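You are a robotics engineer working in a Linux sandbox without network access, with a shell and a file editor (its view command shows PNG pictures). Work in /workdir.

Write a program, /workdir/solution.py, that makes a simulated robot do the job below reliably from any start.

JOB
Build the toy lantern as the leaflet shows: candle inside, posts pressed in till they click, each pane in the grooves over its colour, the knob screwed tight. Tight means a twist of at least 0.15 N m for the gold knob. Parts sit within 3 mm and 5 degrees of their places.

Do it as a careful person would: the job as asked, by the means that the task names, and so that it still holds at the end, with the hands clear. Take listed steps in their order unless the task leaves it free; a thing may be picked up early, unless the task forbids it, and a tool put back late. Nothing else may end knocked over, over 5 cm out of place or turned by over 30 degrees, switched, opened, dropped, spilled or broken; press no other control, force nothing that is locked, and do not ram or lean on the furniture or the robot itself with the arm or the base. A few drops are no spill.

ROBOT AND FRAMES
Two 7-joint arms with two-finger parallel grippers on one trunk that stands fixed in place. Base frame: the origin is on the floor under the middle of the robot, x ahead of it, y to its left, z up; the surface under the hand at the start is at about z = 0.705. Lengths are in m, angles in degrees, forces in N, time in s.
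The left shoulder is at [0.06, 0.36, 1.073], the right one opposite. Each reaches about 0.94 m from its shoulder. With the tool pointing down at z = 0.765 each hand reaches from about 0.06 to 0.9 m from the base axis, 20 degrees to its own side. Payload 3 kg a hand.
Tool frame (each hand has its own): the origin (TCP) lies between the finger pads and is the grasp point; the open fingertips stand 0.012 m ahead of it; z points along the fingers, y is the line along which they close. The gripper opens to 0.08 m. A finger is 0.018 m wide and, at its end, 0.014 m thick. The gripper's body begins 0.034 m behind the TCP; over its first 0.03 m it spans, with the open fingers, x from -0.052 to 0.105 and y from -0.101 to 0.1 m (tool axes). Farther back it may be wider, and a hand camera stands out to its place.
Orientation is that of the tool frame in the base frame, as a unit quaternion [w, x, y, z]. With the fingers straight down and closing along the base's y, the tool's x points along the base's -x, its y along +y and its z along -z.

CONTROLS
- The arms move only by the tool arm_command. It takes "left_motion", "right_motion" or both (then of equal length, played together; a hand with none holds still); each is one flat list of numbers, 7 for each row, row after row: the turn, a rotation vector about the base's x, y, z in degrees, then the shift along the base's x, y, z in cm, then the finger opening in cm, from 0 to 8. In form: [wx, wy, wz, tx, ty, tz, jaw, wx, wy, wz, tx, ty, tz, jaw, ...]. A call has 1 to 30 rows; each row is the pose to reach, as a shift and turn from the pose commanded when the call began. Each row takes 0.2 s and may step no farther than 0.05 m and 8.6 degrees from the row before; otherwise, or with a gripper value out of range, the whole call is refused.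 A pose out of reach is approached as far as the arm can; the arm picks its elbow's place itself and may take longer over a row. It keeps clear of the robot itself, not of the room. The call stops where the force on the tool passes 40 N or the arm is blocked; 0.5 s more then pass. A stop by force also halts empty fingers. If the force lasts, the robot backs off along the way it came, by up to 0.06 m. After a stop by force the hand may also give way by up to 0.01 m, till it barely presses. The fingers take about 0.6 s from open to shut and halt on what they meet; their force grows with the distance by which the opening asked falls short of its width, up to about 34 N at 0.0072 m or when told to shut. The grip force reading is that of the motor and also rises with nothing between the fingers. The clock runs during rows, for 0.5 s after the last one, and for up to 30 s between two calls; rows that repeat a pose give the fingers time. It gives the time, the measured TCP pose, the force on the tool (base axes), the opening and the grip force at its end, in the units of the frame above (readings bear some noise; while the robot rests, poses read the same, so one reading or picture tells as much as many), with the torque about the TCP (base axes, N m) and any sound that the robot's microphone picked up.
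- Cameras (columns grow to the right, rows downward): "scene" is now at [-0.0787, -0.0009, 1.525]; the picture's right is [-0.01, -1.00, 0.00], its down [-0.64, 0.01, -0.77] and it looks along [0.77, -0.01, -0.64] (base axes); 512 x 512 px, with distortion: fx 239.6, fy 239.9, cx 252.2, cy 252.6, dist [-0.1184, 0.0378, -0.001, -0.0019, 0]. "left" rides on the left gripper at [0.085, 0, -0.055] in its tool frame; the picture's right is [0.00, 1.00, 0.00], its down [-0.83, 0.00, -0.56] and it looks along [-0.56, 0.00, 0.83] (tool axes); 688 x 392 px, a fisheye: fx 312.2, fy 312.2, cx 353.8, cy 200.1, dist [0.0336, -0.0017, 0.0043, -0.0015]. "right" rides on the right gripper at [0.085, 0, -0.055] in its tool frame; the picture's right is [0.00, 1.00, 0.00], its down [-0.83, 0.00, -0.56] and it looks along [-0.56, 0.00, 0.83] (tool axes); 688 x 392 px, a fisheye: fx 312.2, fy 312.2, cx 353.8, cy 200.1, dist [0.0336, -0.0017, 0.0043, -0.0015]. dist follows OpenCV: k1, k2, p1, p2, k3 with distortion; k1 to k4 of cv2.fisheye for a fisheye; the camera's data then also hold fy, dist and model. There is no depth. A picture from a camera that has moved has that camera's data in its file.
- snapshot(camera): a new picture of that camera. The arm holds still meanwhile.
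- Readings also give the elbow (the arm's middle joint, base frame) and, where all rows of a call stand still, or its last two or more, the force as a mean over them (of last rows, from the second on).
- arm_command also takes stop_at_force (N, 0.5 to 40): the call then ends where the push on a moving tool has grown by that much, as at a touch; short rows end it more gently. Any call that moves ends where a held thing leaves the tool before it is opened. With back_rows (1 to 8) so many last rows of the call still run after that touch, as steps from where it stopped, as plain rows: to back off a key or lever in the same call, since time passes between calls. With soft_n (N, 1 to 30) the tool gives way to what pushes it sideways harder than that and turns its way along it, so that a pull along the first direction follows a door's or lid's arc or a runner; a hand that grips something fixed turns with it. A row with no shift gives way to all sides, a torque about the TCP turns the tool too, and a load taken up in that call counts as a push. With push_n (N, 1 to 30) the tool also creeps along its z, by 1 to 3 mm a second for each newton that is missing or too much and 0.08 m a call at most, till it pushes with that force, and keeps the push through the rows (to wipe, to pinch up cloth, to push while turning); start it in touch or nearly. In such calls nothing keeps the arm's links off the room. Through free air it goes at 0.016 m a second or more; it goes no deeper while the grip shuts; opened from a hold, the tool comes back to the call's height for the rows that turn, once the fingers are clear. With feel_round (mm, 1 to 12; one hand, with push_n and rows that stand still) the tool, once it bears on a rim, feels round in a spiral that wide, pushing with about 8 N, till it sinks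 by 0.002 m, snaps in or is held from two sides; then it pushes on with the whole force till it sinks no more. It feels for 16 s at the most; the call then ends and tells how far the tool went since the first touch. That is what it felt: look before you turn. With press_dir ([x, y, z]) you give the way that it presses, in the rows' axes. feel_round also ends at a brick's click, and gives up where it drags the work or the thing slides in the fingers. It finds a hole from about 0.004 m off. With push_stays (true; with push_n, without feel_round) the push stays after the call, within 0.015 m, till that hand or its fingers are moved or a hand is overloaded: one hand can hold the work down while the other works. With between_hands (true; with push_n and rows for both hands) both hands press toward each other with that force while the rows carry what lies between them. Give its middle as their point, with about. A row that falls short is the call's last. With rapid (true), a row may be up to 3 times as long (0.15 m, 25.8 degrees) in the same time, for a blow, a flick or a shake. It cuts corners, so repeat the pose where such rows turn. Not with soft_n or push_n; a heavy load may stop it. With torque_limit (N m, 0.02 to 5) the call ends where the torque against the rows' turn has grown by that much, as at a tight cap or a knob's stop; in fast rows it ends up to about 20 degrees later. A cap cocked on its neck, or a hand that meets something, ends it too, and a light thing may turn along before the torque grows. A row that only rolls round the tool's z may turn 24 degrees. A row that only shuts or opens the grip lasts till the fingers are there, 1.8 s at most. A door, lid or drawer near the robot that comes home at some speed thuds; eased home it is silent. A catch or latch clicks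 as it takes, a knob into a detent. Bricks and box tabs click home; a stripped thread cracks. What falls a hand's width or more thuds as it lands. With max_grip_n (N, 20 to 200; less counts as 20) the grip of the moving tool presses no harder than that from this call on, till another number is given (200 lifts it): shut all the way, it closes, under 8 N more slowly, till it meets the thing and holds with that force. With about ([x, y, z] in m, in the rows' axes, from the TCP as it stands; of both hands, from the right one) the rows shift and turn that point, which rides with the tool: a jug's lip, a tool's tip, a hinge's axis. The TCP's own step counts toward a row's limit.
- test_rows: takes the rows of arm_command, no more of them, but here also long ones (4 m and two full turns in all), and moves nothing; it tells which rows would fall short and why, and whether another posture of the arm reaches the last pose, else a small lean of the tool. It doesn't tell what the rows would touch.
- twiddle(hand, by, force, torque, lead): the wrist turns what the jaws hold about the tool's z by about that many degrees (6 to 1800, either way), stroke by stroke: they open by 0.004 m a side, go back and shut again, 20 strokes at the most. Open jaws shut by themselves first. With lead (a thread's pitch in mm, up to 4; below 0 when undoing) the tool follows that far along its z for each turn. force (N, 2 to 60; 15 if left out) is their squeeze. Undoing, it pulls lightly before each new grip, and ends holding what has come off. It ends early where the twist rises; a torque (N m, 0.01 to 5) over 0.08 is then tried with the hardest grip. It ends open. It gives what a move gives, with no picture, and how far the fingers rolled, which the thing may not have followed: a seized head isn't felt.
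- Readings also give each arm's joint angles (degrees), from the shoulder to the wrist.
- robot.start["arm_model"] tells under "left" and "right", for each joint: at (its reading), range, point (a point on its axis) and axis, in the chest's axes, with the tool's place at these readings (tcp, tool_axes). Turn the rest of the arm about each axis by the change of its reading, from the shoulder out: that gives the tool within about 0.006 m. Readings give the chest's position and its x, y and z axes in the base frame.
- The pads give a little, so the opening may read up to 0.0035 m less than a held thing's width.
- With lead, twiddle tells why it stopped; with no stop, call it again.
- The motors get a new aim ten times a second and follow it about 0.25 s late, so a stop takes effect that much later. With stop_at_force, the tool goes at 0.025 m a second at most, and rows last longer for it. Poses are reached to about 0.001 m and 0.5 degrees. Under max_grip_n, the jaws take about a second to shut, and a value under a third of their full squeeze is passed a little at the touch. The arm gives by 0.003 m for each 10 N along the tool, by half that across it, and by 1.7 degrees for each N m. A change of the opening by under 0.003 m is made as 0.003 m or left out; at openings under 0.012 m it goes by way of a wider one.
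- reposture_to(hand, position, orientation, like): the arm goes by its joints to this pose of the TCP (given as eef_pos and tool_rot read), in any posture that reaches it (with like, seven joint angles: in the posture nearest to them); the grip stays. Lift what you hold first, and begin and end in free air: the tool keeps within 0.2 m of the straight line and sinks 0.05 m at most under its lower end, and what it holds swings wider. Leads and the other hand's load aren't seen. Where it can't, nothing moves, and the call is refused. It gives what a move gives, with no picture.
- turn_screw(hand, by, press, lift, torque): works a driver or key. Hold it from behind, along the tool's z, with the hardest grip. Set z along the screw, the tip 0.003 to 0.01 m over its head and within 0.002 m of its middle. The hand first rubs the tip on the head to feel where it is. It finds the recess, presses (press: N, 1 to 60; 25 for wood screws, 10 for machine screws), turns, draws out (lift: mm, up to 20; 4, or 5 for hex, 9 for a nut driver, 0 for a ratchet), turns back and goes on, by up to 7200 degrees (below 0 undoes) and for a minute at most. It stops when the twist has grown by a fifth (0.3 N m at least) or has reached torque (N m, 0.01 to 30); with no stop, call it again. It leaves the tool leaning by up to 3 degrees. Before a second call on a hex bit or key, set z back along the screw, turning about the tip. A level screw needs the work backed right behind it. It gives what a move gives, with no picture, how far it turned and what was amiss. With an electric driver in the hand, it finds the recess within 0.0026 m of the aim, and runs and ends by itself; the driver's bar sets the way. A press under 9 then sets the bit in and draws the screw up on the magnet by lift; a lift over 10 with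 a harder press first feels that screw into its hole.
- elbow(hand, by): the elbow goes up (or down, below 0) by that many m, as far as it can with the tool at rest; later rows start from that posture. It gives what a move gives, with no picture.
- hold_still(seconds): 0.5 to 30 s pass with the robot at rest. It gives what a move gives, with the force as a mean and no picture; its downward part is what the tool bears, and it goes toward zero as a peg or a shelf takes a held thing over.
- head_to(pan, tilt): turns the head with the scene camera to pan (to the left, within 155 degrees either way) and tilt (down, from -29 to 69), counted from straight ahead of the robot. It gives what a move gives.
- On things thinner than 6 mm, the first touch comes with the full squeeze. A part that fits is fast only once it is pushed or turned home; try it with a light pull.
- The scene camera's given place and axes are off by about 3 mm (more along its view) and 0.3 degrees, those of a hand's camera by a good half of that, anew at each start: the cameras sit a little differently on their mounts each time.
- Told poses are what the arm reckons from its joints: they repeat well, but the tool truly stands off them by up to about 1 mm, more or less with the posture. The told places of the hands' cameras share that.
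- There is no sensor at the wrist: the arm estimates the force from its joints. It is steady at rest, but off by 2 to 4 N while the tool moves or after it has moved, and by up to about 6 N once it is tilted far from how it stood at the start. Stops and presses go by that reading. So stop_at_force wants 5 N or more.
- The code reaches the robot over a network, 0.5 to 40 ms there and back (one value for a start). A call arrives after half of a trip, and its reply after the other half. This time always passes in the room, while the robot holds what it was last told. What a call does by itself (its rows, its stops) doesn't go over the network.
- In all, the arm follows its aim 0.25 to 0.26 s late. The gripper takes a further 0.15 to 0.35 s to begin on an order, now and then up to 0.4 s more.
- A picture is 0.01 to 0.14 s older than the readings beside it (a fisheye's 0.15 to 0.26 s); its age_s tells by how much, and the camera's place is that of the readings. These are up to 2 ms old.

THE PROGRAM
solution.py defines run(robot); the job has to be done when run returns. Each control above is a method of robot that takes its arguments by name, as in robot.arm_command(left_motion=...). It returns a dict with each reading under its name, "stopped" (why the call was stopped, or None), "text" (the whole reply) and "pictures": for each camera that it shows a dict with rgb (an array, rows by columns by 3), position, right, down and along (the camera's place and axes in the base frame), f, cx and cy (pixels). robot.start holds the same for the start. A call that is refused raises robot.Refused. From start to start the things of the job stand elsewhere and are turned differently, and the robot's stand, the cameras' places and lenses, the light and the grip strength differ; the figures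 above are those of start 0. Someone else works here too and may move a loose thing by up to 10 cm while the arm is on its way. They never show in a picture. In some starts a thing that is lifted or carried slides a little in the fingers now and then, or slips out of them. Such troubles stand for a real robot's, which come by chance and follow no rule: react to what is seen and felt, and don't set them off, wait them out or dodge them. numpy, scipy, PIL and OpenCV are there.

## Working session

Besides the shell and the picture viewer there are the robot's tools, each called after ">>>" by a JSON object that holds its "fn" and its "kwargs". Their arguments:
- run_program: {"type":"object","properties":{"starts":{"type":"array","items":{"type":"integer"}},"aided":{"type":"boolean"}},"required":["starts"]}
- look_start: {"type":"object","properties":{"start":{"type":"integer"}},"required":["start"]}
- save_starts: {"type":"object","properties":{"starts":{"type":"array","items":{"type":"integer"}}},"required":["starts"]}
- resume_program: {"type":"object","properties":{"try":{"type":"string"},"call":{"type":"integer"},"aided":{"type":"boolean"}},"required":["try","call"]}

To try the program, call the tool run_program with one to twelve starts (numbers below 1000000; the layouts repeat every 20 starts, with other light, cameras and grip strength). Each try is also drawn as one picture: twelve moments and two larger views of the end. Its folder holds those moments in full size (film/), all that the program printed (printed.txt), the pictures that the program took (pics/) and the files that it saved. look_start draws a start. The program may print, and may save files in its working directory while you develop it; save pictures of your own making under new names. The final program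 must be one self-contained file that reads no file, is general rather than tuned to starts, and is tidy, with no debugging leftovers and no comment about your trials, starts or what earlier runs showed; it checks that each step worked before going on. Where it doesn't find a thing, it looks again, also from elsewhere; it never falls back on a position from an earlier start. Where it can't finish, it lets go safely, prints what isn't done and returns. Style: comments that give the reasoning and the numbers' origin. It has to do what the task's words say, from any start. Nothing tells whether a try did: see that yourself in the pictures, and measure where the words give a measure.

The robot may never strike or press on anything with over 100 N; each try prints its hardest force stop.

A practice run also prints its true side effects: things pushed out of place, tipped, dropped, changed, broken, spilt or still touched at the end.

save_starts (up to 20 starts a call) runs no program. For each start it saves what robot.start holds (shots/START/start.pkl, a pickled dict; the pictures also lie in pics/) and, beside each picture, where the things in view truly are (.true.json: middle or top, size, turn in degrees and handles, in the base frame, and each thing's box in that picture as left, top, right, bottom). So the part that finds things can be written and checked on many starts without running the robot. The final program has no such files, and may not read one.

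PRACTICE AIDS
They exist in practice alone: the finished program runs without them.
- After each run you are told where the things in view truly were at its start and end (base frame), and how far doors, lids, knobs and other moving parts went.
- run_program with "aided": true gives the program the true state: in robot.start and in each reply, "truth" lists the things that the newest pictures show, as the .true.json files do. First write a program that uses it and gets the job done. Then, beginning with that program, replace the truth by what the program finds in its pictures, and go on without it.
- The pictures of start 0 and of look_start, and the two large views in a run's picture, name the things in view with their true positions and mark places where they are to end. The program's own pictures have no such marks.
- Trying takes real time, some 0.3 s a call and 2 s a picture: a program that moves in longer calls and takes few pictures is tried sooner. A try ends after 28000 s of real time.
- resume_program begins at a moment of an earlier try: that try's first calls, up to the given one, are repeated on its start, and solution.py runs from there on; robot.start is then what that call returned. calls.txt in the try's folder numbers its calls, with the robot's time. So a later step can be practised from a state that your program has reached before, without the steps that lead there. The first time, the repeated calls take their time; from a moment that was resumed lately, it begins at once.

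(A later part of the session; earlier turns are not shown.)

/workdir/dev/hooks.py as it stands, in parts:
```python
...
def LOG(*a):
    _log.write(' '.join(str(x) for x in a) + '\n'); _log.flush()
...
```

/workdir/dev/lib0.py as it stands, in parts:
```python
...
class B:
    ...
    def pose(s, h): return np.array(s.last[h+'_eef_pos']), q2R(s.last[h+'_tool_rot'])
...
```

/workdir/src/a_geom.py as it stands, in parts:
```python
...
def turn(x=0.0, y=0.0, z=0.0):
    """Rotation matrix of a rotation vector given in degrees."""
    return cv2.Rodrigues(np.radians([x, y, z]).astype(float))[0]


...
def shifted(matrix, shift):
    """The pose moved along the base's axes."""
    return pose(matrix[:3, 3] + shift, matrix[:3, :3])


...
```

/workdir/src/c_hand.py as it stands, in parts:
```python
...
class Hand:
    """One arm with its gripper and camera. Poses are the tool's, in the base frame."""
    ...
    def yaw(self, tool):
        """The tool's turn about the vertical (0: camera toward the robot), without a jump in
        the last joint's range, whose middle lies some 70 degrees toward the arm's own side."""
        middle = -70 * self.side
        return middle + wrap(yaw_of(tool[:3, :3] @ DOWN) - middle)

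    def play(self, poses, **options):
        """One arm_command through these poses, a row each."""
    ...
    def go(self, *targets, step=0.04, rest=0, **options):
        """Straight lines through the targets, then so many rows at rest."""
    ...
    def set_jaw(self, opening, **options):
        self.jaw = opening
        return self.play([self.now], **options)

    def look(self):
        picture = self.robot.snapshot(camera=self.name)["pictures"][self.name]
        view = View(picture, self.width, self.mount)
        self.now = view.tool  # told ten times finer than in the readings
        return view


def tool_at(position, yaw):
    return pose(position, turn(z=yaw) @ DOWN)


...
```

```bash
cd /workdir && cat src/b_parts.py src/c_hand.py dev/hooks.py dev/e1.py dev/build.sh dev/vis.py
```

```text
# ---------------------------------------------------------------- the parts
# Sizes in mm, measured in calibrated close-up pictures. Each part's origin is the middle of the
# face that it stands on (the base's: of its top face), with z up.

TABLE_Z = 0.705
TRAY_Z = TABLE_Z + 5 * MM
BASE_Z = TABLE_Z + 24 * MM
RACK_Z = TABLE_Z + 21 * MM
POST_OFFSET = 42 * MM  # of the sockets and of the panes' places from the base's middle
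CORNERS = [(-1, -1), (1, -1), (1, 1), (-1, 1)]

BASE = [piece for s in (-1, 1) for piece in (box("red", (-30, 30), (s * 31, s * 53), (0, 0.01)),
                                             box("yellow", (s * 31, s * 53), (-30, 30), (0, 0.01)))]
CANDLE = [lathe("white", (18, 0), (18, 28.5), (16.7, 29.7)), lathe("yellow", (2.5, 30), (4.6, 35), (0.5, 48))]
POST = [box("black", (-8.8, 8.8), (-8.8, 8.8), (0.2, 99.8)), lathe(None, (3.5, 100), (3.5, 108))]
PANE = [box("pane", (-36.5, 36.5), (-2, 2), (0, 98))]
ROOF = [Piece("red", [(a * r, b * r, z) for a, b in CORNERS for r, z in ((62, 0), (62, 10), (15, 30))]),
        lathe("red", (15, 30), (15, 42)), lathe(None, (4, 42), (4, 97))]
BEAD = [lathe("green", (12, 0), (14, 2), (14, 14), (12, 16))]
ROUND_ROOF = [lathe("red", (38, 3), (12, 18)), lathe("red", (12, 18), (12, 28))]
KNOB = [lathe("yellow", (13.8, 0), (13.8, 14), (11, 19), (7.5, 21.5), (3, 23))]


def moved(shape, place):
    """The shape's pieces, set at this pose."""
    return [Piece(piece.colour, carry(place, piece.points) / MM) for piece in shape]


# ---------------------------------------------------------------- moving

class Hand:
    """One arm with its gripper and camera. Poses are the tool's, in the base frame."""

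    def __init__(self, robot, name):
        self.robot, self.name = robot, name
        self.side = 1 if name == "left" else -1
        self.mount = np.zeros(6)  # how the camera truly sits against its told place
        self.jaw = 0.08
        self.take_in(robot.start)

    def take_in(self, reply):
        w, x, y, z = reply[self.name + "_tool_rot"]
        self.now = pose(reply[self.name + "_eef_pos"], Rotation.from_quat([x, y, z, w]).as_matrix())
        self.force = np.array(reply[self.name + "_ft_force"])
        self.width = reply[self.name + "_grip_width"]
        self.reply = reply
        return reply

    def yaw(self, tool):
        """The tool's turn about the vertical (0: camera toward the robot), without a jump in
        the last joint's range, whose middle lies some 70 degrees toward the arm's own side."""
        middle = -70 * self.side
        return middle + wrap(yaw_of(tool[:3, :3] @ DOWN) - middle)

    def play(self, poses, **options):
        """One arm_command through these poses, a row each."""
        rows = []
        for each in poses:
            rows += [*turn_of(each[:3, :3] @ self.now[:3, :3].T),
                     *(100 * (each[:3, 3] - self.now[:3, 3])), 100 * self.jaw]
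        motion = {self.name + "_motion": [round(float(value), 4) for value in rows]}
        return self.take_in(self.robot.arm_command(**motion, **options))

    def go(self, *targets, step=0.04, rest=0, **options):
        """Straight lines through the targets, then so many rows at rest."""
        poses, last = [], self.now
        for target in targets:
            swing = self.yaw(target) - self.yaw(last)
            lean = turn_of((turn(z=swing) @ last[:3, :3]).T @ target[:3, :3])
            shift = target[:3, 3] - last[:3, 3]
            count = int(np.ceil(max(np.linalg.norm(shift) / step, (abs(swing) + np.linalg.norm(lean)) / 8, 1)))
            poses += [pose(last[:3, 3] + s * shift, turn(z=s * swing) @ last[:3, :3] @ turn(*(s * lean)))
                      for s in np.arange(1, count + 1) / count]
            last = target
        poses += [last] * rest
        # A call takes 30 rows, and its turns must stay well under 180 degrees.
        for chunk in np.array_split(np.array(poses), (len(poses) + 19) // 20):
            reply = self.play(chunk, **options)
            if reply["stopped"]:
                break
        return reply

    def set_jaw(self, opening, **options):
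        self.jaw = opening
        return self.play([self.now], **options)

    def look(self):
        picture = self.robot.snapshot(camera=self.name)["pictures"][self.name]
        view = View(picture, self.width, self.mount)
        self.now = view.tool  # told ten times finer than in the readings
        return view


def tool_at(position, yaw):
    return pose(position, turn(z=yaw) @ DOWN)


def calibrate(hand, views, base):
    """Find how the hand's camera really sits, from views of the base with the tool turned.

    The cameras sit about 2 mm and 0.2 degrees off; the base lies level on the table."""
    edges = []
    for view in views:
        place, _ = fit(BASE, base, [view], (10, 10, 5, 1, 1, 5))
        found = match_edges(view, BASE, place, 2, ())
        edges.append(found[found[:, 7] > 0])
    base = pose([*base[:2, 3], BASE_Z], turn(z=yaw_of(base)))

    def residuals(x):
        return np.concatenate([misses(view, each, base @ nudge(x[:6]), view.told @ nudge(x[6:]))
                               for view, each in zip(views, edges)])

    x = np.zeros(12)
    spread = np.array([10 * MM, 10 * MM, 0.7 * MM, 0.1, 0.1, 5, 2 * MM, 2 * MM, 2 * MM, 0.2, 0.2, 0.2])
    for scale in (5, 1, 0.5):
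        x = robust_solve(residuals, x, spread, scale)
    hand.mount = x[6:]
    return base @ nudge(x[:6])


# ======== dev hooks
import time as _time
from PIL import Image as _Image
_log = open('log.txt', 'w')
_state = {'n': 0, 'pic': 0, 't': 0, 'calls': 0}
def LOG(*a):
    _log.write(' '.join(str(x) for x in a) + '\n'); _log.flush()
np.set_printoptions(suppress=True, linewidth=200)
def p6(T):
    R = T[:3, :3] if T[2, 2] > -0.5 else T[:3, :3] @ DOWN
    return np.round(np.r_[T[:3, 3]*1000, turn_of(R @ turn(z=-yaw_of(R)))[:2], yaw_of(R)], 1).tolist()
_take_in = Hand.take_in
_known = ('t:', 'left_', 'right_', 'left joints', 'right joints', 'chest', 'head pan', 'stop')
def _take(self, reply):
    r = _take_in(self, reply)
    _state['calls'] += 1
    extra = [l for l in reply['text'].split('\n') if l and not l.startswith(_known)]
    LOG(f"  c{_state['calls']-2} t{reply['t']:.0f}", self.name[0], p6(self.now), 'F', reply[self.name+'_ft_force'], 'Tz', reply[self.name+'_torque'][2], 'w', round(self.width*1000, 1), 'g', reply[self.name+'_grip_force'], (reply['stopped'] or '').split('; the comm')[0].replace('the force on the tool changed by as much as was asked','TOUCH').replace('stopped in ',''), extra or '')
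    return r
Hand.take_in = _take
_look = Hand.look
def _lk(self):
    v = _look(self); _state['pic'] += 1; _state['calls'] += 1; v.number = _state['pic']
    import json
    with open('views.txt', 'a') as f: f.write(json.dumps([v.number, self.name, self.width, list(self.mount)]) + '\n')
    return v
Hand.look = _lk
def run(robot):
    L,R=Hand(robot,'left'),Hand(robot,'right')
    T=robot.start['truth']
    def tr(n): return [pose([*o['centre'][:2],o['foot_top_z'][0]],turn(z=o['yaw'])) for o in T if o['name']==n]
    base=shifted(tr('lantern base')[0],[0,0,0.024])
    lantern=list(BASE)
    def truth(h,n): LOG('TRUTH',[(o['name'],o['centre'],o['yaw'],o['tilt']) for o in h.reply['truth'] if n in o['name']])
    def travel(h,target,z=0.96,**kw):
        a=h.now.copy(); a[2,3]=max(z,a[2,3]); b=target.copy(); b[2,3]=max(z,b[2,3])
        return h.go(a,b,target,**kw)
    def trim(h,target,tol=0.4*MM):
        for k in range(2):
            h.go(target,rest=2)
            if np.linalg.norm((h.now-target)[:2,3])<tol: break
    def cal(h):
        V=[]
        for y in (0,-45,45):
            if y==0: travel(h,tool_at(base[:3,3]+[0,0,0.14],y),rest=3)
            else: h.go(tool_at(base[:3,3]+[0,0,0.14],y),rest=3)
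            V.append(h.look())
        b=calibrate(h,V,base); LOG('cal',p6(b),h.mount); return b
    def near(y,period,to): return to+wrap(y-to,period)
    def park(h,z=1.0): travel(h,tool_at([0.5,0.42*h.side,z],0),z)
    park(R); cal(R); park(R)
    base=cal(L)
    def pick(h,shape,place,height,yaw,opening,spread,top,lift=0.04,z=0.96):
        h.jaw=0.08
        travel(h,tool_at(place[:3,3]+[0,0,max(top+0.035,0.11)],yaw),z,rest=3)
        v=h.look(); place,s=fit(shape,place,[v],spread); LOG('seen',v.number,p6(place),s)
        if spread[5]: yaw=near(yaw_of(place),90,yaw)
        h.jaw=opening
        g=tool_at(carry(place,[0,0,height]),yaw)
        h.go(shifted(g,[0,0,top-height+0.02]),rest=2)
        h.go(g,step=0.015,rest=1)
        h.set_jaw(0)
        grip=inverse(h.now)@pose(h.now[:3,3]-h.now[:3,1]*0+(place[:3,3]-carry(place,[0,0,height]))*[0,0,1]+(carry(place,[0,0,height])-h.now[:3,3])*[1,1,1],turn(z=yaw_of(place)))
        h.go(shifted(h.now,[0,0,lift]),step=0.01,rest=3)
        v=h.look(); p,s=fit(shape,v.tool@grip,[v],(1.5,1.5,1.5,1,1,1)); LOG('held',v.number,p6(grip),p6(inverse(v.tool)@p),s)
        return inverse(v.tool)@p
    def place(h,shape,grip,rel,yaw,period,entry,zt,spread=(1.5,1.5,1.5,1,1,1),stop=-0.003):
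        nonlocal base
        def target():
            want=base@rel
            t=want@inverse(grip)
            k=near(h.yaw(t),period,yaw)-h.yaw(t)
            return want@pose(rotation=turn(z=k))@inverse(grip)
        travel(h,shifted(target(),[0,0,entry+0.012]),z=zt,rest=3)
        v=h.look(); p,s=fit(shape,v.tool@grip,[v],spread,(6,3,2),others=[(q,base) for q in lantern if q.colour!=shape[0].colour]); grip=inverse(v.tool)@p
        base,s2=fit(lantern,base,[v],(5,5,1,0.1,0.1,3),others=[(q,p) for q in shape])
        LOG('hover',v.number,p6(grip),s,'base',p6(base),s2)
        t=target(); LOG('target',p6(t))
        trim(h,shifted(t,[0,0,entry+0.002]))
        h.go(shifted(t,[0,0,max(stop,entry-0.014)]),step=0.002,stop_at_force=5)
        LOG('entered',entry*1000-(h.now[2,3]-t[2,3])*1000)
        if h.reply['stopped'] and h.now[2,3]-t[2,3]>entry-0.003:
            h.play([h.now]*3,push_n=8,feel_round=3)
            LOG('felt, entered',entry*1000-(h.now[2,3]-t[2,3])*1000)
        if h.now[2,3]-t[2,3]>max(stop,0)+0.003:
            h.go(shifted(h.now,[0,0,t[2,3]+stop-h.now[2,3]]),step=0.005,stop_at_force=8)
        LOG('left to go',(h.now[2,3]-t[2,3])*1000)
        return t
    def leave(h,shape,rel,opening,up=0.06):
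        h.set_jaw(opening); lantern.extend(moved(shape,rel))
        h.go(shifted(h.now,[0,0,up]),rest=3); LOG('left',h.look().number)
    g=pick(L,CANDLE,tr('toy candle')[0],0.022,-75,0.06,(10,10,0,0,0,0),0.048)
    t=place(L,CANDLE,g,pose(),0,1e-3,0.006,0.96,(1.5,1.5,1.5,1,1,0))
    leave(L,CANDLE,pose(),0.05)
    for post,c in zip(sorted(tr('lantern post'),key=lambda p:p[1,3]),CORNERS):
        post=shifted(post,[0,0,0.012])
        g=pick(L,POST,post,0.088,0,0.034,(10,10,1,1,1,5),0.108)
        rel=pose([c[0]*0.042,c[1]*0.042,0])
        t=place(L,POST,g,rel,-10,90,0.012,0.96)
        for f in (12,20,30):
            if 'snap' in L.reply['text']: break
            L.play([L.now]*8,push_n=f)
            LOG('push',f,'left to go',(L.now[2,3]-t[2,3])*1000)
        leave(L,POST,rel,0.034)
    park(L)
    for pane,rel in zip(tr('red picture pane')+tr('yellow picture pane'),[pose([0,0.042,0]),pose([0,-0.042,0]),pose([0.042,0,0],turn(z=90)),pose([-0.042,0,0],turn(z=90))]):
        g=pick(R,PANE,pane,0.088,90,0.024,(10,10,1,3,0.5,5),0.098)
        t=place(R,PANE,g,rel,45,180,0.1,0.97)
        leave(R,PANE,rel,0.02); truth(R,'pane')
    g=pick(R,ROOF,tr('square lantern roof')[0],0.070,0,0.03,(10,10,1,0,0,5),0.097)
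    rel=pose([0,0,0.1])
    t=place(R,ROOF,g,rel,0,90,0.008,0.97)
    R.play([R.now]*8,push_n=12); LOG('push left to go',(R.now[2,3]-t[2,3])*1000)
    leave(R,ROOF,rel,0.03); truth(R,'roof'); park(R,1.02)
    g=pick(L,BEAD,tr('green lantern bead')[0],0.016,0,0.05,(10,10,0,0,0,0),0.016)
    rel=pose([0,0,0.142])
    t=place(L,BEAD,g,rel,0,1e-3,0.055,1.0,(1.5,1.5,1.5,1,1,0),stop=0.008)
    leave(L,BEAD,rel,0.04); truth(L,'bead'); park(L,1.02)
    g=pick(R,ROUND_ROOF,tr('round lantern roof')[0],0.032,0,0.05,(10,10,0,0,0,0),0.028,z=1.0)
    rel=pose([0,0,0.158])
    t=place(R,ROUND_ROOF,g,rel,0,1e-3,0.039,1.0,(1.5,1.5,1.5,1,1,0))
    leave(R,ROUND_ROOF,rel,0.04); truth(R,'roof'); park(R,1.02)
    g=pick(L,KNOB,tr('gold knob')[0],0.014,0,0.05,(10,10,0,0,0,0),0.023,z=1.0)
    rel=pose([0,0,0.186])
    t=place(L,KNOB,g,rel,-20,1e-3,0.011,1.0,(1.5,1.5,1.5,1,1,0))
    truth(L,'knob')
    L.take_in(robot.twiddle(hand='left',by=720,force=15,torque=0.06,lead=3)); LOG(L.reply['text'].split('\n')[-4:]); truth(L,'n')
    L.jaw=0.05; L.go(shifted(L.now,[0,0,0.05]),rest=3); L.look(); truth(L,'n')
#!/bin/bash
cd /workdir
if [ "$1" = final ]; then cat src/*.py > solution.py; else cat src/*.py dev/hooks.py $1 > solution.py; fi
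python3 -m py_compile solution.py
import sys,glob,pickle,json,os
import numpy as np, cv2
from PIL import Image
G={}
src=''.join(open(f).read() for f in sorted(glob.glob('/workdir/src/*.py')))
exec(compile(src,'src_all','exec'),globals())
def loadpic(f):
    if f.endswith('.pkl'): return list(pickle.load(open(f,'rb'))['pictures'].values())[0]
    p=json.load(open(f[:-4]+'.json')); p['rgb']=np.array(Image.open(f).convert('RGB')); return p
def overlay(view,things,scale=2,crop=True,gain=130,hand=False,pad=25,edges=False,size=None):
    im=np.clip(view.rgb**0.8*gain,0,255).astype(np.uint8)
    P=[]
    for shape,place in things+([([p for p,_ in view.hand[1:]],view.tool)] if hand else []):
        for pc in shape:
            pts,px,n=outline(view,pc,place,2.0)
            hid=view.hidden(carry(place,pts),[(o,place) for o in shape if o is not pc],pc.colour) if pc.colour!='hand' else np.zeros(len(px),bool)
            P.append((px,hid))
    allp=np.concatenate([p for p,h in P])
    x0,y0,x1,y1=0,0,im.shape[1],im.shape[0]
    if crop:
        x0,y0=np.maximum(allp.min(0)-pad,0).astype(int); x1,y1=np.minimum(allp.max(0)+pad,[x1,y1]).astype(int)
    if size: scale=size/max(x1-x0,y1-y0)
    im=cv2.resize(im[y0:y1,x0:x1],None,fx=scale,fy=scale,interpolation=cv2.INTER_CUBIC)
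    for px,hid in P:
        for p,h in zip(px,hid):
            q=((p-[x0,y0]+.5)*scale-.5)
            if abs(q).max()<5000: cv2.circle(im,(int(q[0]*16),int(q[1]*16)),14 if not h else 6,(0,255,255) if not h else (0,0,255),-1,cv2.LINE_AA,4)
    return im[::-1,::-1]
def save(f,ims,cols=2):
    h=max(i.shape[0] for i in ims); w=max(i.shape[1] for i in ims)
    o=np.zeros((h*((len(ims)+cols-1)//cols),w*cols,3),np.uint8)
    for n,i in enumerate(ims): o[h*(n//cols):h*(n//cols)+i.shape[0],w*(n%cols):w*(n%cols)+i.shape[1]]=i
    Image.fromarray(o).save(f)
def p6(T): return np.round(np.r_[T[:3,3]*1000,turn_of(T[:3,:3]@turn(z=-yaw_of(T)))[:2],yaw_of(T)],2)
np.set_printoptions(suppress=True,linewidth=200)
def runviews(run,nums=None):
    d=glob.glob(f'/workdir/runs/{run}*')[0] if not os.path.isdir(run) else run
    fs=[f for f in sorted(glob.glob(d+'/pics/*.png'),key=lambda f:int(os.path.basename(f).split('_')[0])) if not os.path.basename(f).startswith('000')]
    out={}
    for l,f in zip(open(d+'/views.txt'),fs):
        n,h,w,m=json.loads(l)[:4]
        if nums is None or n in nums: out[n]=View(loadpic(f),w,np.array(m))
    return out
```

```bash
cd /workdir && tail -32 runs/009_start2/calls.txt | cut -c1-220; echo; tail -32 runs/009_start2/log.txt | cut -c1-400
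```

```text
200 346.1 s snapshot
201 347.4 s arm_command
202 348.5 s arm_command
203 350.1 s arm_command
204 352.2 s arm_command
205 352.3 s snapshot
206 355.0 s arm_command
207 357.6 s arm_command
208 357.6 s snapshot
209 358.8 s arm_command
210 361.1 s arm_command
211 363.1 s arm_command
212 364.2 s arm_command
213 365.7 s arm_command
214 365.7 s snapshot
215 368.8 s arm_command
216 372.7 s arm_command
217 372.7 s snapshot
218 374.1 s arm_command
219 375.2 s arm_command
220 377.0 s arm_command
221 379.1 s arm_command
222 379.1 s snapshot
223 383.7 s arm_command
224 383.7 s snapshot
225 385.0 s arm_command
226 386.5 s arm_command
227 403.6 s arm_command
228 404.6 s arm_command
229 463.4 s twiddle
230 464.9 s arm_command
231 464.9 s snapshot

  c210 t361 r [573.5, -74.5, 942.8, 0.0, 0.3, -0.2] F [0.0, 2.2, 1.7] Tz 0.06 w 23.0 g 31.6  
entered 14.048070669537694
  c211 t363 r [573.2, -74.7, 918.8, 0.0, 0.3, -0.2] F [-0.1, 0.9, 1.5] Tz 0.04 w 23.0 g 31.7 row 6 (right hand): TOUCH 
left to go 0.9519293304622867
  c212 t364 r [573.2, -74.7, 918.8, 0.0, 0.3, -0.2] F [-0.2, 0.9, 1.2] Tz 0.04 w 40.0 g 0.0  
  c213 t366 r [573.8, -74.9, 979.0, 0.1, 0.1, -0.1] F [-1.2, 1.2, 1.4] Tz -0.02 w 40.0 g 0.0  
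left 54
TRUTH [('square lantern roof', [0.573, -0.074, 0.878], -87.0, 0), ('round lantern roof', [0.573, -0.074, 0.901], 39.0, 0)]
  c215 t369 r [499.3, -419.5, 1019.8, 0.1, 0.1, -0.1] F [0.8, 0.7, 0.1] Tz -0.08 w 40.0 g 0.1  
  c216 t373 l [538.9, 250.7, 819.8, -0.1, 0.1, 0.2] F [-0.5, -0.8, 0.3] Tz -0.01 w 79.7 g 0.1  
seen 55 [539.8, 251.1, 710.0, 0.0, 0.0, -130.0] 0.9818181818181818
  c218 t374 l [539.7, 252.0, 752.8, -0.1, 0.1, 0.1] F [0.4, 1.0, -0.4] Tz 0.06 w 49.9 g 0.1  
  c219 t375 l [540.1, 250.6, 724.4, 0.5, -0.0, -0.3] F [-0.2, -0.3, 0.5] Tz 0.02 w 49.9 g 0.0  
  c220 t377 l [540.0, 250.7, 724.5, 0.5, -0.0, -0.3] F [0.1, -0.5, 0.3] Tz 0.01 w 27.2 g 32.2  
  c221 t379 l [540.3, 250.8, 764.4, 0.5, -0.0, -0.3] F [0.0, -0.2, -0.4] Tz -0.06 w 27.2 g 31.6  
held 56 [0.2, 0.3, 14.5, 0.5, -0.0, 129.7] [-0.6, 0.1, 13.7, 0.4, 0.1, 129.7] 0.8918918918918919
  c223 t384 l [573.5, -74.0, 951.6, -0.1, 0.0, -19.6] F [-0.7, -0.3, 0.6] Tz -0.02 w 27.2 g 32.1  
hover 57 [-0.9, 0.1, 14.2, 0.4, 0.1, 129.7] 0.6578947368421053 base [573.4, -74.4, 728.8, -0.0, 0.1, 93.1] 0.863013698630137
target [572.6, -74.2, 929.0, 0.3, -0.2, -20.0]
  c225 t385 l [572.8, -74.3, 942.3, 0.3, -0.2, -20.0] F [-0.5, -0.1, 0.1] Tz 0.03 w 27.2 g 31.7  
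  c226 t386 l [573.3, -74.1, 937.9, 0.4, -0.2, -20.0] F [0.8, 0.7, -1.7] Tz -0.02 w 27.2 g 31.9 row 5 (left hand): TOUCH 
entered 2.109333545882043
  c227 t404 l [572.8, -74.5, 935.3, 0.4, -0.4, -21.4] F [2.8, 1.2, 6.0] Tz -0.01 w 27.2 g 32.0  ['the left tool went since the first touch: [-0.0008, -0.0001, -0.0012]']
felt, entered 4.709333545881979
  c228 t405 l [572.7, -74.0, 934.4, 0.2, -0.3, -20.9] F [0.1, 0.7, -1.4] Tz -0.04 w 27.0 g 32.7 row 2 (left hand): TOUCH 
left to go 5.390666454118009
TRUTH [('gold knob', [0.572, -0.074, 0.934], -145.0, 0)]
  c229 t463 l [572.4, -77.0, 931.5, 0.2, -0.6, 160.2] F [0.3, 0.3, -0.3] Tz 0.02 w 42.1 g 0.1  ['fingers rolled: 720.0', 'strokes: 6']
['chest axes: [[1.0, 0.0, 0.0], [0.0, 1.0, 0.0], [0.0, 0.0, 1.0]]', 'head pan, tilt: [-11.7, 54.9]', 'fingers rolled: 720.0', 'strokes: 6']
TRUTH [('lantern base', [0.574, -0.075, 0.72], 93.0, 0), ('toy candle', [0.574, -0.075, 0.753], -157.0, 0), ('red picture pane', [0.532, -0.077, 0.778], -87.0, 0), ('yellow picture pane', [0.572, -0.033, 0.778], -177.0, 0), ('yellow picture pane', [0.577, -0.116, 0.778], -177.0, 0), ('red picture pane', [0.616, -0.073, 0.778], -87.0, 0), ('square lantern roof', [0.573, -0.076, 0.878], -87.0, 0), (
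  c230 t465 l [572.4, -76.3, 981.7, 0.2, -0.6, 160.2] F [-0.6, 0.0, -0.3] Tz -0.11 w 50.2 g 0.1  
TRUTH [('lantern base', [0.574, -0.075, 0.72], 93.0, 0), ('toy candle', [0.574, -0.075, 0.753], -157.0, 0), ('red picture pane', [0.532, -0.077, 0.778], -87.0, 0), ('yellow picture pane', [0.572, -0.033, 0.778], -177.0, 0), ('yellow picture pane', [0.577, -0.116, 0.778], -177.0, 0), ('red picture pane', [0.616, -0.073, 0.778], -87.0, 0), ('square lantern roof', [0.573, -0.076, 0.878], -87.0, 0), (
```

```bash
cd /workdir && cat dev/e2.py dev/cam.py dev/mont.py tools_show.py; cat runs/009_start2/views.txt | tail -5; ls runs/009_start2 runs/009_start2/pics | tail -20; nproc; free -g
```

```text
def run(robot):
    L,R=Hand(robot,'left'),Hand(robot,'right')
    L.mount=np.array([-0.4e-3,0.9e-3,2e-3,-.14,.05,.03])
    R.go(tool_at([0.55,-0.25,1.1],0))
    R.jaw=0.03
    T=pose([0.55,-0.25,1.08],turn(z=0)@DOWN)
    L.go(pose([0.55,0.1,1.1],turn(z=-90)@turn(y=-55)@DOWN))
    L.go(pose([0.55,0.06,1.17],turn(z=-90)@turn(y=-60)@DOWN),rest=3)
    for yaw in (0,90,180):
        R.go(tool_at([0.55,-0.25,1.08],yaw),rest=3)
        v=L.look(); LOG('R',R.now.tolist())
import numpy as np, cv2, pickle, json
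from PIL import Image
class Cam:
    def __init__(s,p):
        s.rgb=p['rgb']; s.o=np.array(p['position'],float)
        R=np.array([p['right'],p['down'],p['along']],float).T
        u,_,vt=np.linalg.svd(R); s.R=u@vt
        s.f=np.array([p['f'],p['fy']]); s.c=np.array([p['cx'],p['cy']]); s.k=np.array(p['dist']); s.model=p['model']
    def proj(s,P):
        q=(np.asarray(P,float)-s.o)@s.R
        if s.model=='fisheye':
            r=np.hypot(q[...,0],q[...,1])+1e-12; t=np.arctan2(r,q[...,2]); t2=t*t
            d=t*(1+t2*(s.k[0]+t2*(s.k[1]+t2*(s.k[2]+t2*s.k[3]))))
            return q[...,:2]*(d/r)[...,None]*s.f+s.c
        x=q[...,0]/q[...,2]; y=q[...,1]/q[...,2]; r2=x*x+y*y; k=s.k
        g=1+r2*(k[0]+r2*(k[1]+r2*k[4]))
        return np.stack([x*g+2*k[2]*x*y+k[3]*(r2+2*x*x), y*g+k[2]*(r2+2*y*y)+2*k[3]*x*y],-1)*s.f+s.c
    def ray(s,uv):
        m=(np.asarray(uv,float)-s.c)/s.f; d=np.hypot(m[...,0],m[...,1])+1e-12; t=d.copy()
        for _ in range(8):
            t2=t*t; t=d/(1+t2*(s.k[0]+t2*(s.k[1]+t2*(s.k[2]+t2*s.k[3]))))
        q=np.concatenate([m*(np.sin(t)/d)[...,None],np.cos(t)[...,None]],-1)
        return q@s.R.T
    def plane(s,O,A,B,ra,rb,res):
        a=np.arange(ra[0],ra[1]+1e-9,res); b=np.arange(rb[0],rb[1]+1e-9,res)
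        P=np.array(O)+a[None,:,None]*np.array(A)+b[:,None,None]*np.array(B)
        uv=s.proj(P).astype(np.float32)
        return cv2.remap(s.rgb,uv[...,0],uv[...,1],cv2.INTER_CUBIC)
def load(f):
    if f.endswith('.pkl'):
        return Cam(list(pickle.load(open(f,'rb'))['pictures'].values())[0])
    p=json.load(open(f[:-4]+'.json')); p['rgb']=np.array(Image.open(f).convert('RGB')); return Cam(p)
def grid(im,ra,rb,res,step=0.01,gain=1.8):
    im=np.clip(im.astype(float)*gain,0,255).astype(np.uint8).copy(); ov=im.copy()
    for v in np.arange(np.ceil(ra[0]/step-1e-6)*step,ra[1],step):
        x=int(round((v-ra[0])/res)); cv2.line(ov,(x,0),(x,im.shape[0]),(0,255,255),1); cv2.putText(im,f'{v*1000:.0f}',(x+1,10),0,0.35,(255,255,255))
    for v in np.arange(np.ceil(rb[0]/step-1e-6)*step,rb[1],step):
        y=int(round((v-rb[0])/res)); cv2.line(ov,(0,y),(im.shape[1],y),(0,255,255),1); cv2.putText(im,f'{v*1000:.0f}',(0,y-1),0,0.35,(255,255,255))
    return cv2.addWeighted(im,0.75,ov,0.25,0)
def save(f,ims,cols=2):
    h=max(i.shape[0] for i in ims); w=max(i.shape[1] for i in ims)
    o=np.zeros((h*((len(ims)+cols-1)//cols),w*cols,3),np.uint8)
    for n,i in enumerate(ims): o[h*(n//cols):h*(n//cols)+i.shape[0],w*(n%cols):w*(n%cols)+i.shape[1]]=i
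    Image.fromarray(o).save(f)
import sys,pickle,glob
from PIL import Image
# usage: mont.py out scale cols files...
out,scale,cols=sys.argv[1],float(sys.argv[2]),int(sys.argv[3]); fs=sys.argv[4:]
ims=[]
for f in fs:
    if f.endswith('.pkl'):
        r=pickle.load(open(f,'rb')); im=Image.fromarray(list(r['pictures'].values())[0]['rgb'])
    else: im=Image.open(f).convert('RGB')
    if im.size==(688,392): im=im.rotate(180)
    ims.append(im.resize((int(im.width*scale),int(im.height*scale)),Image.LANCZOS))
w=max(i.width for i in ims);h=max(i.height for i in ims)
o=Image.new('RGB',(w*cols,h*((len(ims)+cols-1)//cols)))
for i,im in enumerate(ims): o.paste(im,(w*(i%cols),h*(i//cols)))
o.save(out)
import json,pickle,numpy as np
def truth(s):
    d={}
    for c in ['scene','left','right']:
        t=json.load(open(f'shots/{s}/pics/000_{c}.true.json'))
        for o in t['things']:
            d[json.dumps({k:v for k,v in o.items() if k not in('box',)})]=1
    return [json.loads(k) for k in d]
if __name__=='__main__':
    for s in range(20):
        T=truth(s)
        st=pickle.load(open(f'shots/{s}/start.pkl','rb'))
        print('START',s,st['left_eef_pos'],st['right_eef_pos'],st['head pan, tilt'],st['chest position'])
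        print('   ',' | '.join(f"{o['name'].replace('lantern ','').replace('picture ','')} {o['centre'][0]:.3f},{o['centre'][1]:.3f},{o['foot_top_z'][0]:.3f} y{o['yaw']:.0f}" for o in T))
[54, "right", 0.04, [0.0012381556289984906, 0.0009279968461026201, 0.0031268386184654584, -0.098093994639475, 0.16032540957374927, 0.09331408993737107]]
[55, "left", 0.0797, [-0.0003426995174048517, 0.0012966536045311387, 0.002095000239924209, -0.05689756839315948, 0.06223229313316171, 0.05177291968986151]]
[56, "left", 0.0272, [-0.0003426995174048517, 0.0012966536045311387, 0.002095000239924209, -0.05689756839315948, 0.06223229313316171, 0.05177291968986151]]
[57, "left", 0.0272, [-0.0003426995174048517, 0.0012966536045311387, 0.002095000239924209, -0.05689756839315948, 0.06223229313316171, 0.05177291968986151]]
[58, "left", 0.0502, [-0.0003426995174048517, 0.0012966536045311387, 0.002095000239924209, -0.05689756839315948, 0.06223229313316171, 0.05177291968986151]]
224_left.json
224_left.png
232_left.json
232_left.png
235_right.json
235_right.png
240_right.json
240_right.png
244_right.json
244_right.png
250_right.json
250_right.png
253_left.json
253_left.png
259_left.json
259_left.png
261_left.json
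261_left.png
270_left.json
270_left.png
2
               total        used        free      shared  buff/cache   available
Mem:               3           0           3           0           0           3
Swap:              0           0           0
```

```bash
cd /workdir && cat > dev/e3.py <<'EOF'
def run(robot):
    L,R=Hand(robot,'left'),Hand(robot,'right')
    L.jaw=0
    def truth(h): LOG('TRUTH',[(o['name'],o['centre'],o['yaw'],o['tilt']) for o in h.reply['truth'] if o['name'] in('gold knob','lantern base','square lantern roof','round lantern roof')])
    c=L.now[:3,3].copy()
    def roll(to,**kw):
        y=L.yaw(L.now); n=int(np.ceil(abs(to-y)/23))
        L.play([pose(L.now[:3,3],turn(z=(to-y)*k/n)@L.now[:3,:3]) for k in range(1,n+1)],**kw)
    done=False
    for stroke in range(7):
        while L.yaw(L.now)>-190:
            roll(L.yaw(L.now)-90,push_n=5,torque_limit=0.1)
            truth(L)
            if L.reply['stopped']: done=True;break
        if done: break
        L.set_jaw(0.04)
        roll(-70); roll(60)
        L.go(tool_at([*c[:2],L.now[2,3]],60),rest=1)
        L.set_jaw(0)
    LOG(L.reply['text'])
    for k in range(4):
        L.play([pose(L.now[:3,3],turn(z=-2*j)@L.now[:3,:3]) for j in (1,2,2,2)],push_n=15); truth(L)
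    L.set_jaw(0.05); L.go(shifted(L.now,[0,0,0.05]),rest=3); L.look(); truth(L)
EOF
dev/build.sh dev/e3.py
```

```text
(no output)
```

>>> {"fn": "resume_program", "kwargs": {"try": "009_start2", "call": 228, "aided": true}}

```text
start 2: the program ran to its end; ended at 416 s after 9 calls; force stops 0; side effects: none; picture: runs/010_start2/film.png
truly, at the start (base frame, m): lantern base middle [0.573, -0.07, 0.72], turned 92.0 degrees; toy candle middle [0.449, -0.179, 0.729], turned 127.0 degrees; red picture pane middle [0.634, -0.308, 0.759], turned -91.0 degrees; yellow picture pane middle [0.574, -0.307, 0.759], turned -91.0 degrees; yellow picture pane middle [0.454, -0.304, 0.759], turned -91.0 degrees; red picture pane middle [0.514, -0.305, 0.759], turned -91.0 degrees; square lantern roof middle [0.484, -0.447, 0.758], turned -91.0 degrees; green lantern bead middle [0.379, 0.085, 0.713], turned -78.0 degrees; round lantern roof middle [0.623, -0.475, 0.724], turned 40.0 degrees; lantern post middle [0.61, 0.261, 0.774], turned -86.0 degrees; lantern post middle [0.613, 0.202, 0.774], turned -86.0 degrees; lantern post middle [0.617, 0.142, 0.774], turned -86.0 degrees; lantern post middle [0.621, 0.082, 0.774], turned -86.0 degrees; gold knob middle [0.539, 0.251, 0.721], turned -130.0 degrees; tray of lantern posts middle [0.555, 0.168, 0.715], turned -86.0 degrees; lantern leaflet middle [0.883, 0.089, 0.838], turned -80.0 degrees
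truly, at the end (base frame, m): lantern base middle [0.573, -0.073, 0.72], turned 94.0 degrees; red picture pane middle [0.531, -0.076, 0.778], turned -86.0 degrees; yellow picture pane middle [0.577, -0.115, 0.778], turned -176.0 degrees; square lantern roof middle [0.572, -0.074, 0.878], turned -86.0 degrees; round lantern roof middle [0.572, -0.075, 0.901], turned 40.0 degrees; lantern post middle [0.534, -0.119, 0.777], turned -85.0 degrees; lantern post middle [0.528, -0.035, 0.777], turned -86.0 degrees; lantern post middle [0.618, -0.112, 0.777], turned -85.0 degrees; gold knob middle [0.572, -0.074, 0.933], turned 85.0 degrees; tray of lantern panes middle [0.544, -0.386, 0.716], turned -92.0 degrees; tray of lantern posts middle [0.555, 0.168, 0.715], turned -86.0 degrees; blue stacking ring middle [0.735, -0.27, 0.714], turned -90.0 degrees; green stacking ring middle [0.815, -0.215, 0.714], turned -90.0 degrees; left birch drawer middle [0.531, -0.056, 0.591], slid to 0.0 (shut 0.0, open 0.304); lantern leaflet middle [0.883, 0.089, 0.838], turned -80.0 degrees; blue cylinder block middle [0.758, -0.393, 0.724], turned -73.0 degrees
truly, parts that move: left birch drawer slides from 0 (shut) to 304 (open) mm: 0 at the start, 0 to 0 on the way, 0 at the end; top grey drawer slides from 0 (shut) to 296 (open) mm: 0 at the start, 0 to 0 on the way, 0 at the end; middle birch drawer slides from 0 (shut) to 304 (open) mm: 0 at the start, 0 to 0 on the way, 0 at the end
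```

```bash
cd /workdir && cut -c1-420 runs/010_start2/log.txt
```

```text
  c-1 t405 l [572.7, -74.1, 934.5, 0.2, -0.3, -21.0] F [0.1, 0.7, -1.4] Tz -0.04 w 27.0 g 31.7 row 2 (left hand): TOUCH 
  c0 t405 r [499.6, -419.4, 1019.9, 0.1, 0.1, -0.1] F [-0.2, -2.5, 1.0] Tz -0.06 w 40.0 g 0.1 row 2 (left hand): TOUCH 
  c1 t407 l [571.2, -75.0, 933.6, -0.3, -0.6, -110.8] F [0.3, 1.5, 4.3] Tz -0.03 w 27.0 g 31.5  
TRUTH [('lantern base', [0.573, -0.073, 0.72], 94.0, 0), ('square lantern roof', [0.572, -0.074, 0.878], -86.0, 0), ('round lantern roof', [0.571, -0.074, 0.901], 40.0, 0), ('gold knob', [0.572, -0.074, 0.934], 125.0, 0)]
  c2 t408 l [571.0, -74.8, 933.5, -0.5, -0.3, -136.0] F [0.4, 0.3, -1.3] Tz 0.09 w 27.0 g 32.2 row 3 (left hand): the torque grew by the amount asked 
TRUTH [('lantern base', [0.573, -0.073, 0.72], 94.0, 0), ('square lantern roof', [0.572, -0.074, 0.878], -86.0, 0), ('round lantern roof', [0.571, -0.074, 0.901], 40.0, 0), ('gold knob', [0.572, -0.074, 0.934], 100.0, 0)]
t: 408.0
left_eef_pos: [0.571, -0.0748, 0.9335]
left_tool_rot: [0.005, 0.927, 0.375, 0.001]
left_ft_force: [0.4, 0.3, -1.3]
left_torque: [-0.03, 0.04, 0.09]
left_grip_width: 0.027
left_grip_force: 32.2
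left_joint angles: [9.7, 34.8, 36.0, 97.5, -24.0, 55.1, -81.4]
left_elbow: [0.2839, 0.273, 1.2941]
right_eef_pos: [0.4997, -0.4192, 1.0199]
right_tool_rot: [-0.001, 0.001, 1.0, 0.001]
right_ft_force: [-1.6, -2.0, 0.3]
right_torque: [0.26, -0.18, 0.03]
right_grip_width: 0.04
right_grip_force: 0.1
right_joint angles: [-0.7, -14.2, -6.9, 142.3, -2.0, 52.0, -6.1]
right_elbow: [0.062, -0.37, 1.399]
left joints allow a turn about the tool's z of: [140.0, -220.0]
chest position: [0.0001, 0.0001, 1.0728]
chest axes: [[1.0, 0.0, -0.0001], [0.0, 1.0, -0.0001], [0.0001, 0.0001, 1.0]]
head pan, tilt: [-11.7, 54.9]
stopped in row 3 (left hand): the torque grew by the amount asked; the commanded pose is now the measured one
  c3 t409 l [571.6, -75.1, 932.5, -0.4, -0.6, -140.0] F [-4.1, 3.5, 15.0] Tz 0.07 w 27.0 g 31.7  
TRUTH [('lantern base', [0.573, -0.073, 0.72], 94.0, 0), ('square lantern roof', [0.572, -0.074, 0.878], -86.0, 0), ('round lantern roof', [0.572, -0.075, 0.901], 40.0, 0), ('gold knob', [0.572, -0.074, 0.933], 97.0, 0)]
  c4 t411 l [571.7, -75.1, 932.1, -0.4, -0.6, -144.0] F [-4.1, 2.9, 15.7] Tz 0.06 w 27.0 g 31.5  
TRUTH [('lantern base', [0.573, -0.073, 0.72], 94.0, 0), ('square lantern roof', [0.572, -0.074, 0.878], -86.0, 0), ('round lantern roof', [0.572, -0.075, 0.901], 40.0, 0), ('gold knob', [0.572, -0.074, 0.933], 93.0, 0)]
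  c5 t412 l [571.4, -74.8, 932.1, -0.3, -0.5, -148.1] F [-1.3, 3.2, 15.1] Tz 0.07 w 27.0 g 31.7  
TRUTH [('lantern base', [0.573, -0.073, 0.72], 94.0, 0), ('square lantern roof', [0.572, -0.074, 0.878], -86.0, 0), ('round lantern roof', [0.572, -0.075, 0.901], 40.0, 0), ('gold knob', [0.572, -0.074, 0.933], 89.0, 0)]
  c6 t413 l [571.4, -74.8, 932.1, -0.4, -0.6, -152.0] F [-1.1, 2.7, 15.2] Tz -0.01 w 27.2 g 31.9  
TRUTH [('lantern base', [0.573, -0.073, 0.72], 94.0, 0), ('square lantern roof', [0.572, -0.074, 0.878], -86.0, 0), ('round lantern roof', [0.572, -0.075, 0.901], 40.0, 0), ('gold knob', [0.572, -0.074, 0.933], 85.0, 0)]
  c7 t415 l [571.4, -74.6, 932.0, -0.3, -0.6, -152.0] F [0.0, 1.1, 0.9] Tz -0.05 w 50.0 g 0.0  
  c8 t416 l [571.1, -75.1, 974.3, -0.4, -0.1, -152.1] F [1.3, 0.7, -1.3] Tz 0.01 w 50.0 g 0.0  
TRUTH [('lantern base', [0.573, -0.073, 0.72], 94.0, 0), ('square lantern roof', [0.572, -0.074, 0.878], -86.0, 0), ('round lantern roof', [0.572, -0.075, 0.901], 40.0, 0), ('gold knob', [0.572, -0.074, 0.933], 85.0, 0)]
```

```bash
cd /workdir && sed -i 's/torque_limit=0.1)/torque_limit=0.22)/' dev/e3.py && dev/build.sh dev/e3.py
```

```text
(no output)
```

>>> {"fn": "resume_program", "kwargs": {"try": "009_start2", "call": 228, "aided": true}}

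```text
start 2: the program ran to its end; ended at 497 s after 62 calls; force stops 0; side effects: none; picture: runs/011_start2/film.png
truly, at the start (base frame, m): lantern base middle [0.573, -0.07, 0.72], turned 92.0 degrees; toy candle middle [0.449, -0.179, 0.729], turned 127.0 degrees; red picture pane middle [0.634, -0.308, 0.759], turned -91.0 degrees; yellow picture pane middle [0.574, -0.307, 0.759], turned -91.0 degrees; yellow picture pane middle [0.454, -0.304, 0.759], turned -91.0 degrees; red picture pane middle [0.514, -0.305, 0.759], turned -91.0 degrees; square lantern roof middle [0.484, -0.447, 0.758], turned -91.0 degrees; green lantern bead middle [0.379, 0.085, 0.713], turned -78.0 degrees; round lantern roof middle [0.623, -0.475, 0.724], turned 40.0 degrees; lantern post middle [0.61, 0.261, 0.774], turned -86.0 degrees; lantern post middle [0.613, 0.202, 0.774], turned -86.0 degrees; lantern post middle [0.617, 0.142, 0.774], turned -86.0 degrees; lantern post middle [0.621, 0.082, 0.774], turned -86.0 degrees; gold knob middle [0.539, 0.251, 0.721], turned -130.0 degrees; tray of lantern posts middle [0.555, 0.168, 0.715], turned -86.0 degrees; lantern leaflet middle [0.883, 0.089, 0.838], turned -80.0 degrees
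truly, at the end (base frame, m): lantern base middle [0.573, -0.074, 0.72], turned 94.0 degrees; red picture pane middle [0.532, -0.077, 0.778], turned -86.0 degrees; yellow picture pane middle [0.577, -0.115, 0.778], turned -176.0 degrees; square lantern roof middle [0.574, -0.074, 0.878], turned -86.0 degrees; green lantern bead middle [0.573, -0.074, 0.879], turned -137.0 degrees; round lantern roof middle [0.574, -0.074, 0.901], turned 21.0 degrees; lantern post middle [0.534, -0.119, 0.777], turned -86.0 degrees; lantern post middle [0.528, -0.035, 0.777], turned -86.0 degrees; lantern post middle [0.618, -0.112, 0.777], turned -86.0 degrees; gold knob middle [0.574, -0.074, 0.928], turned -163.0 degrees; tray of lantern panes middle [0.544, -0.386, 0.716], turned -92.0 degrees; tray of lantern posts middle [0.555, 0.168, 0.715], turned -86.0 degrees; blue stacking ring middle [0.735, -0.27, 0.714], turned -90.0 degrees; left birch drawer middle [0.531, -0.056, 0.591], slid to 0.0 (shut 0.0, open 0.304); green stacking ring middle [0.815, -0.215, 0.714], turned -90.0 degrees; lantern leaflet middle [0.883, 0.089, 0.838], turned -80.0 degrees
truly, parts that move: left birch drawer slides from 0 (shut) to 304 (open) mm: 0 at the start, 0 to 0 on the way, 0 at the end
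```

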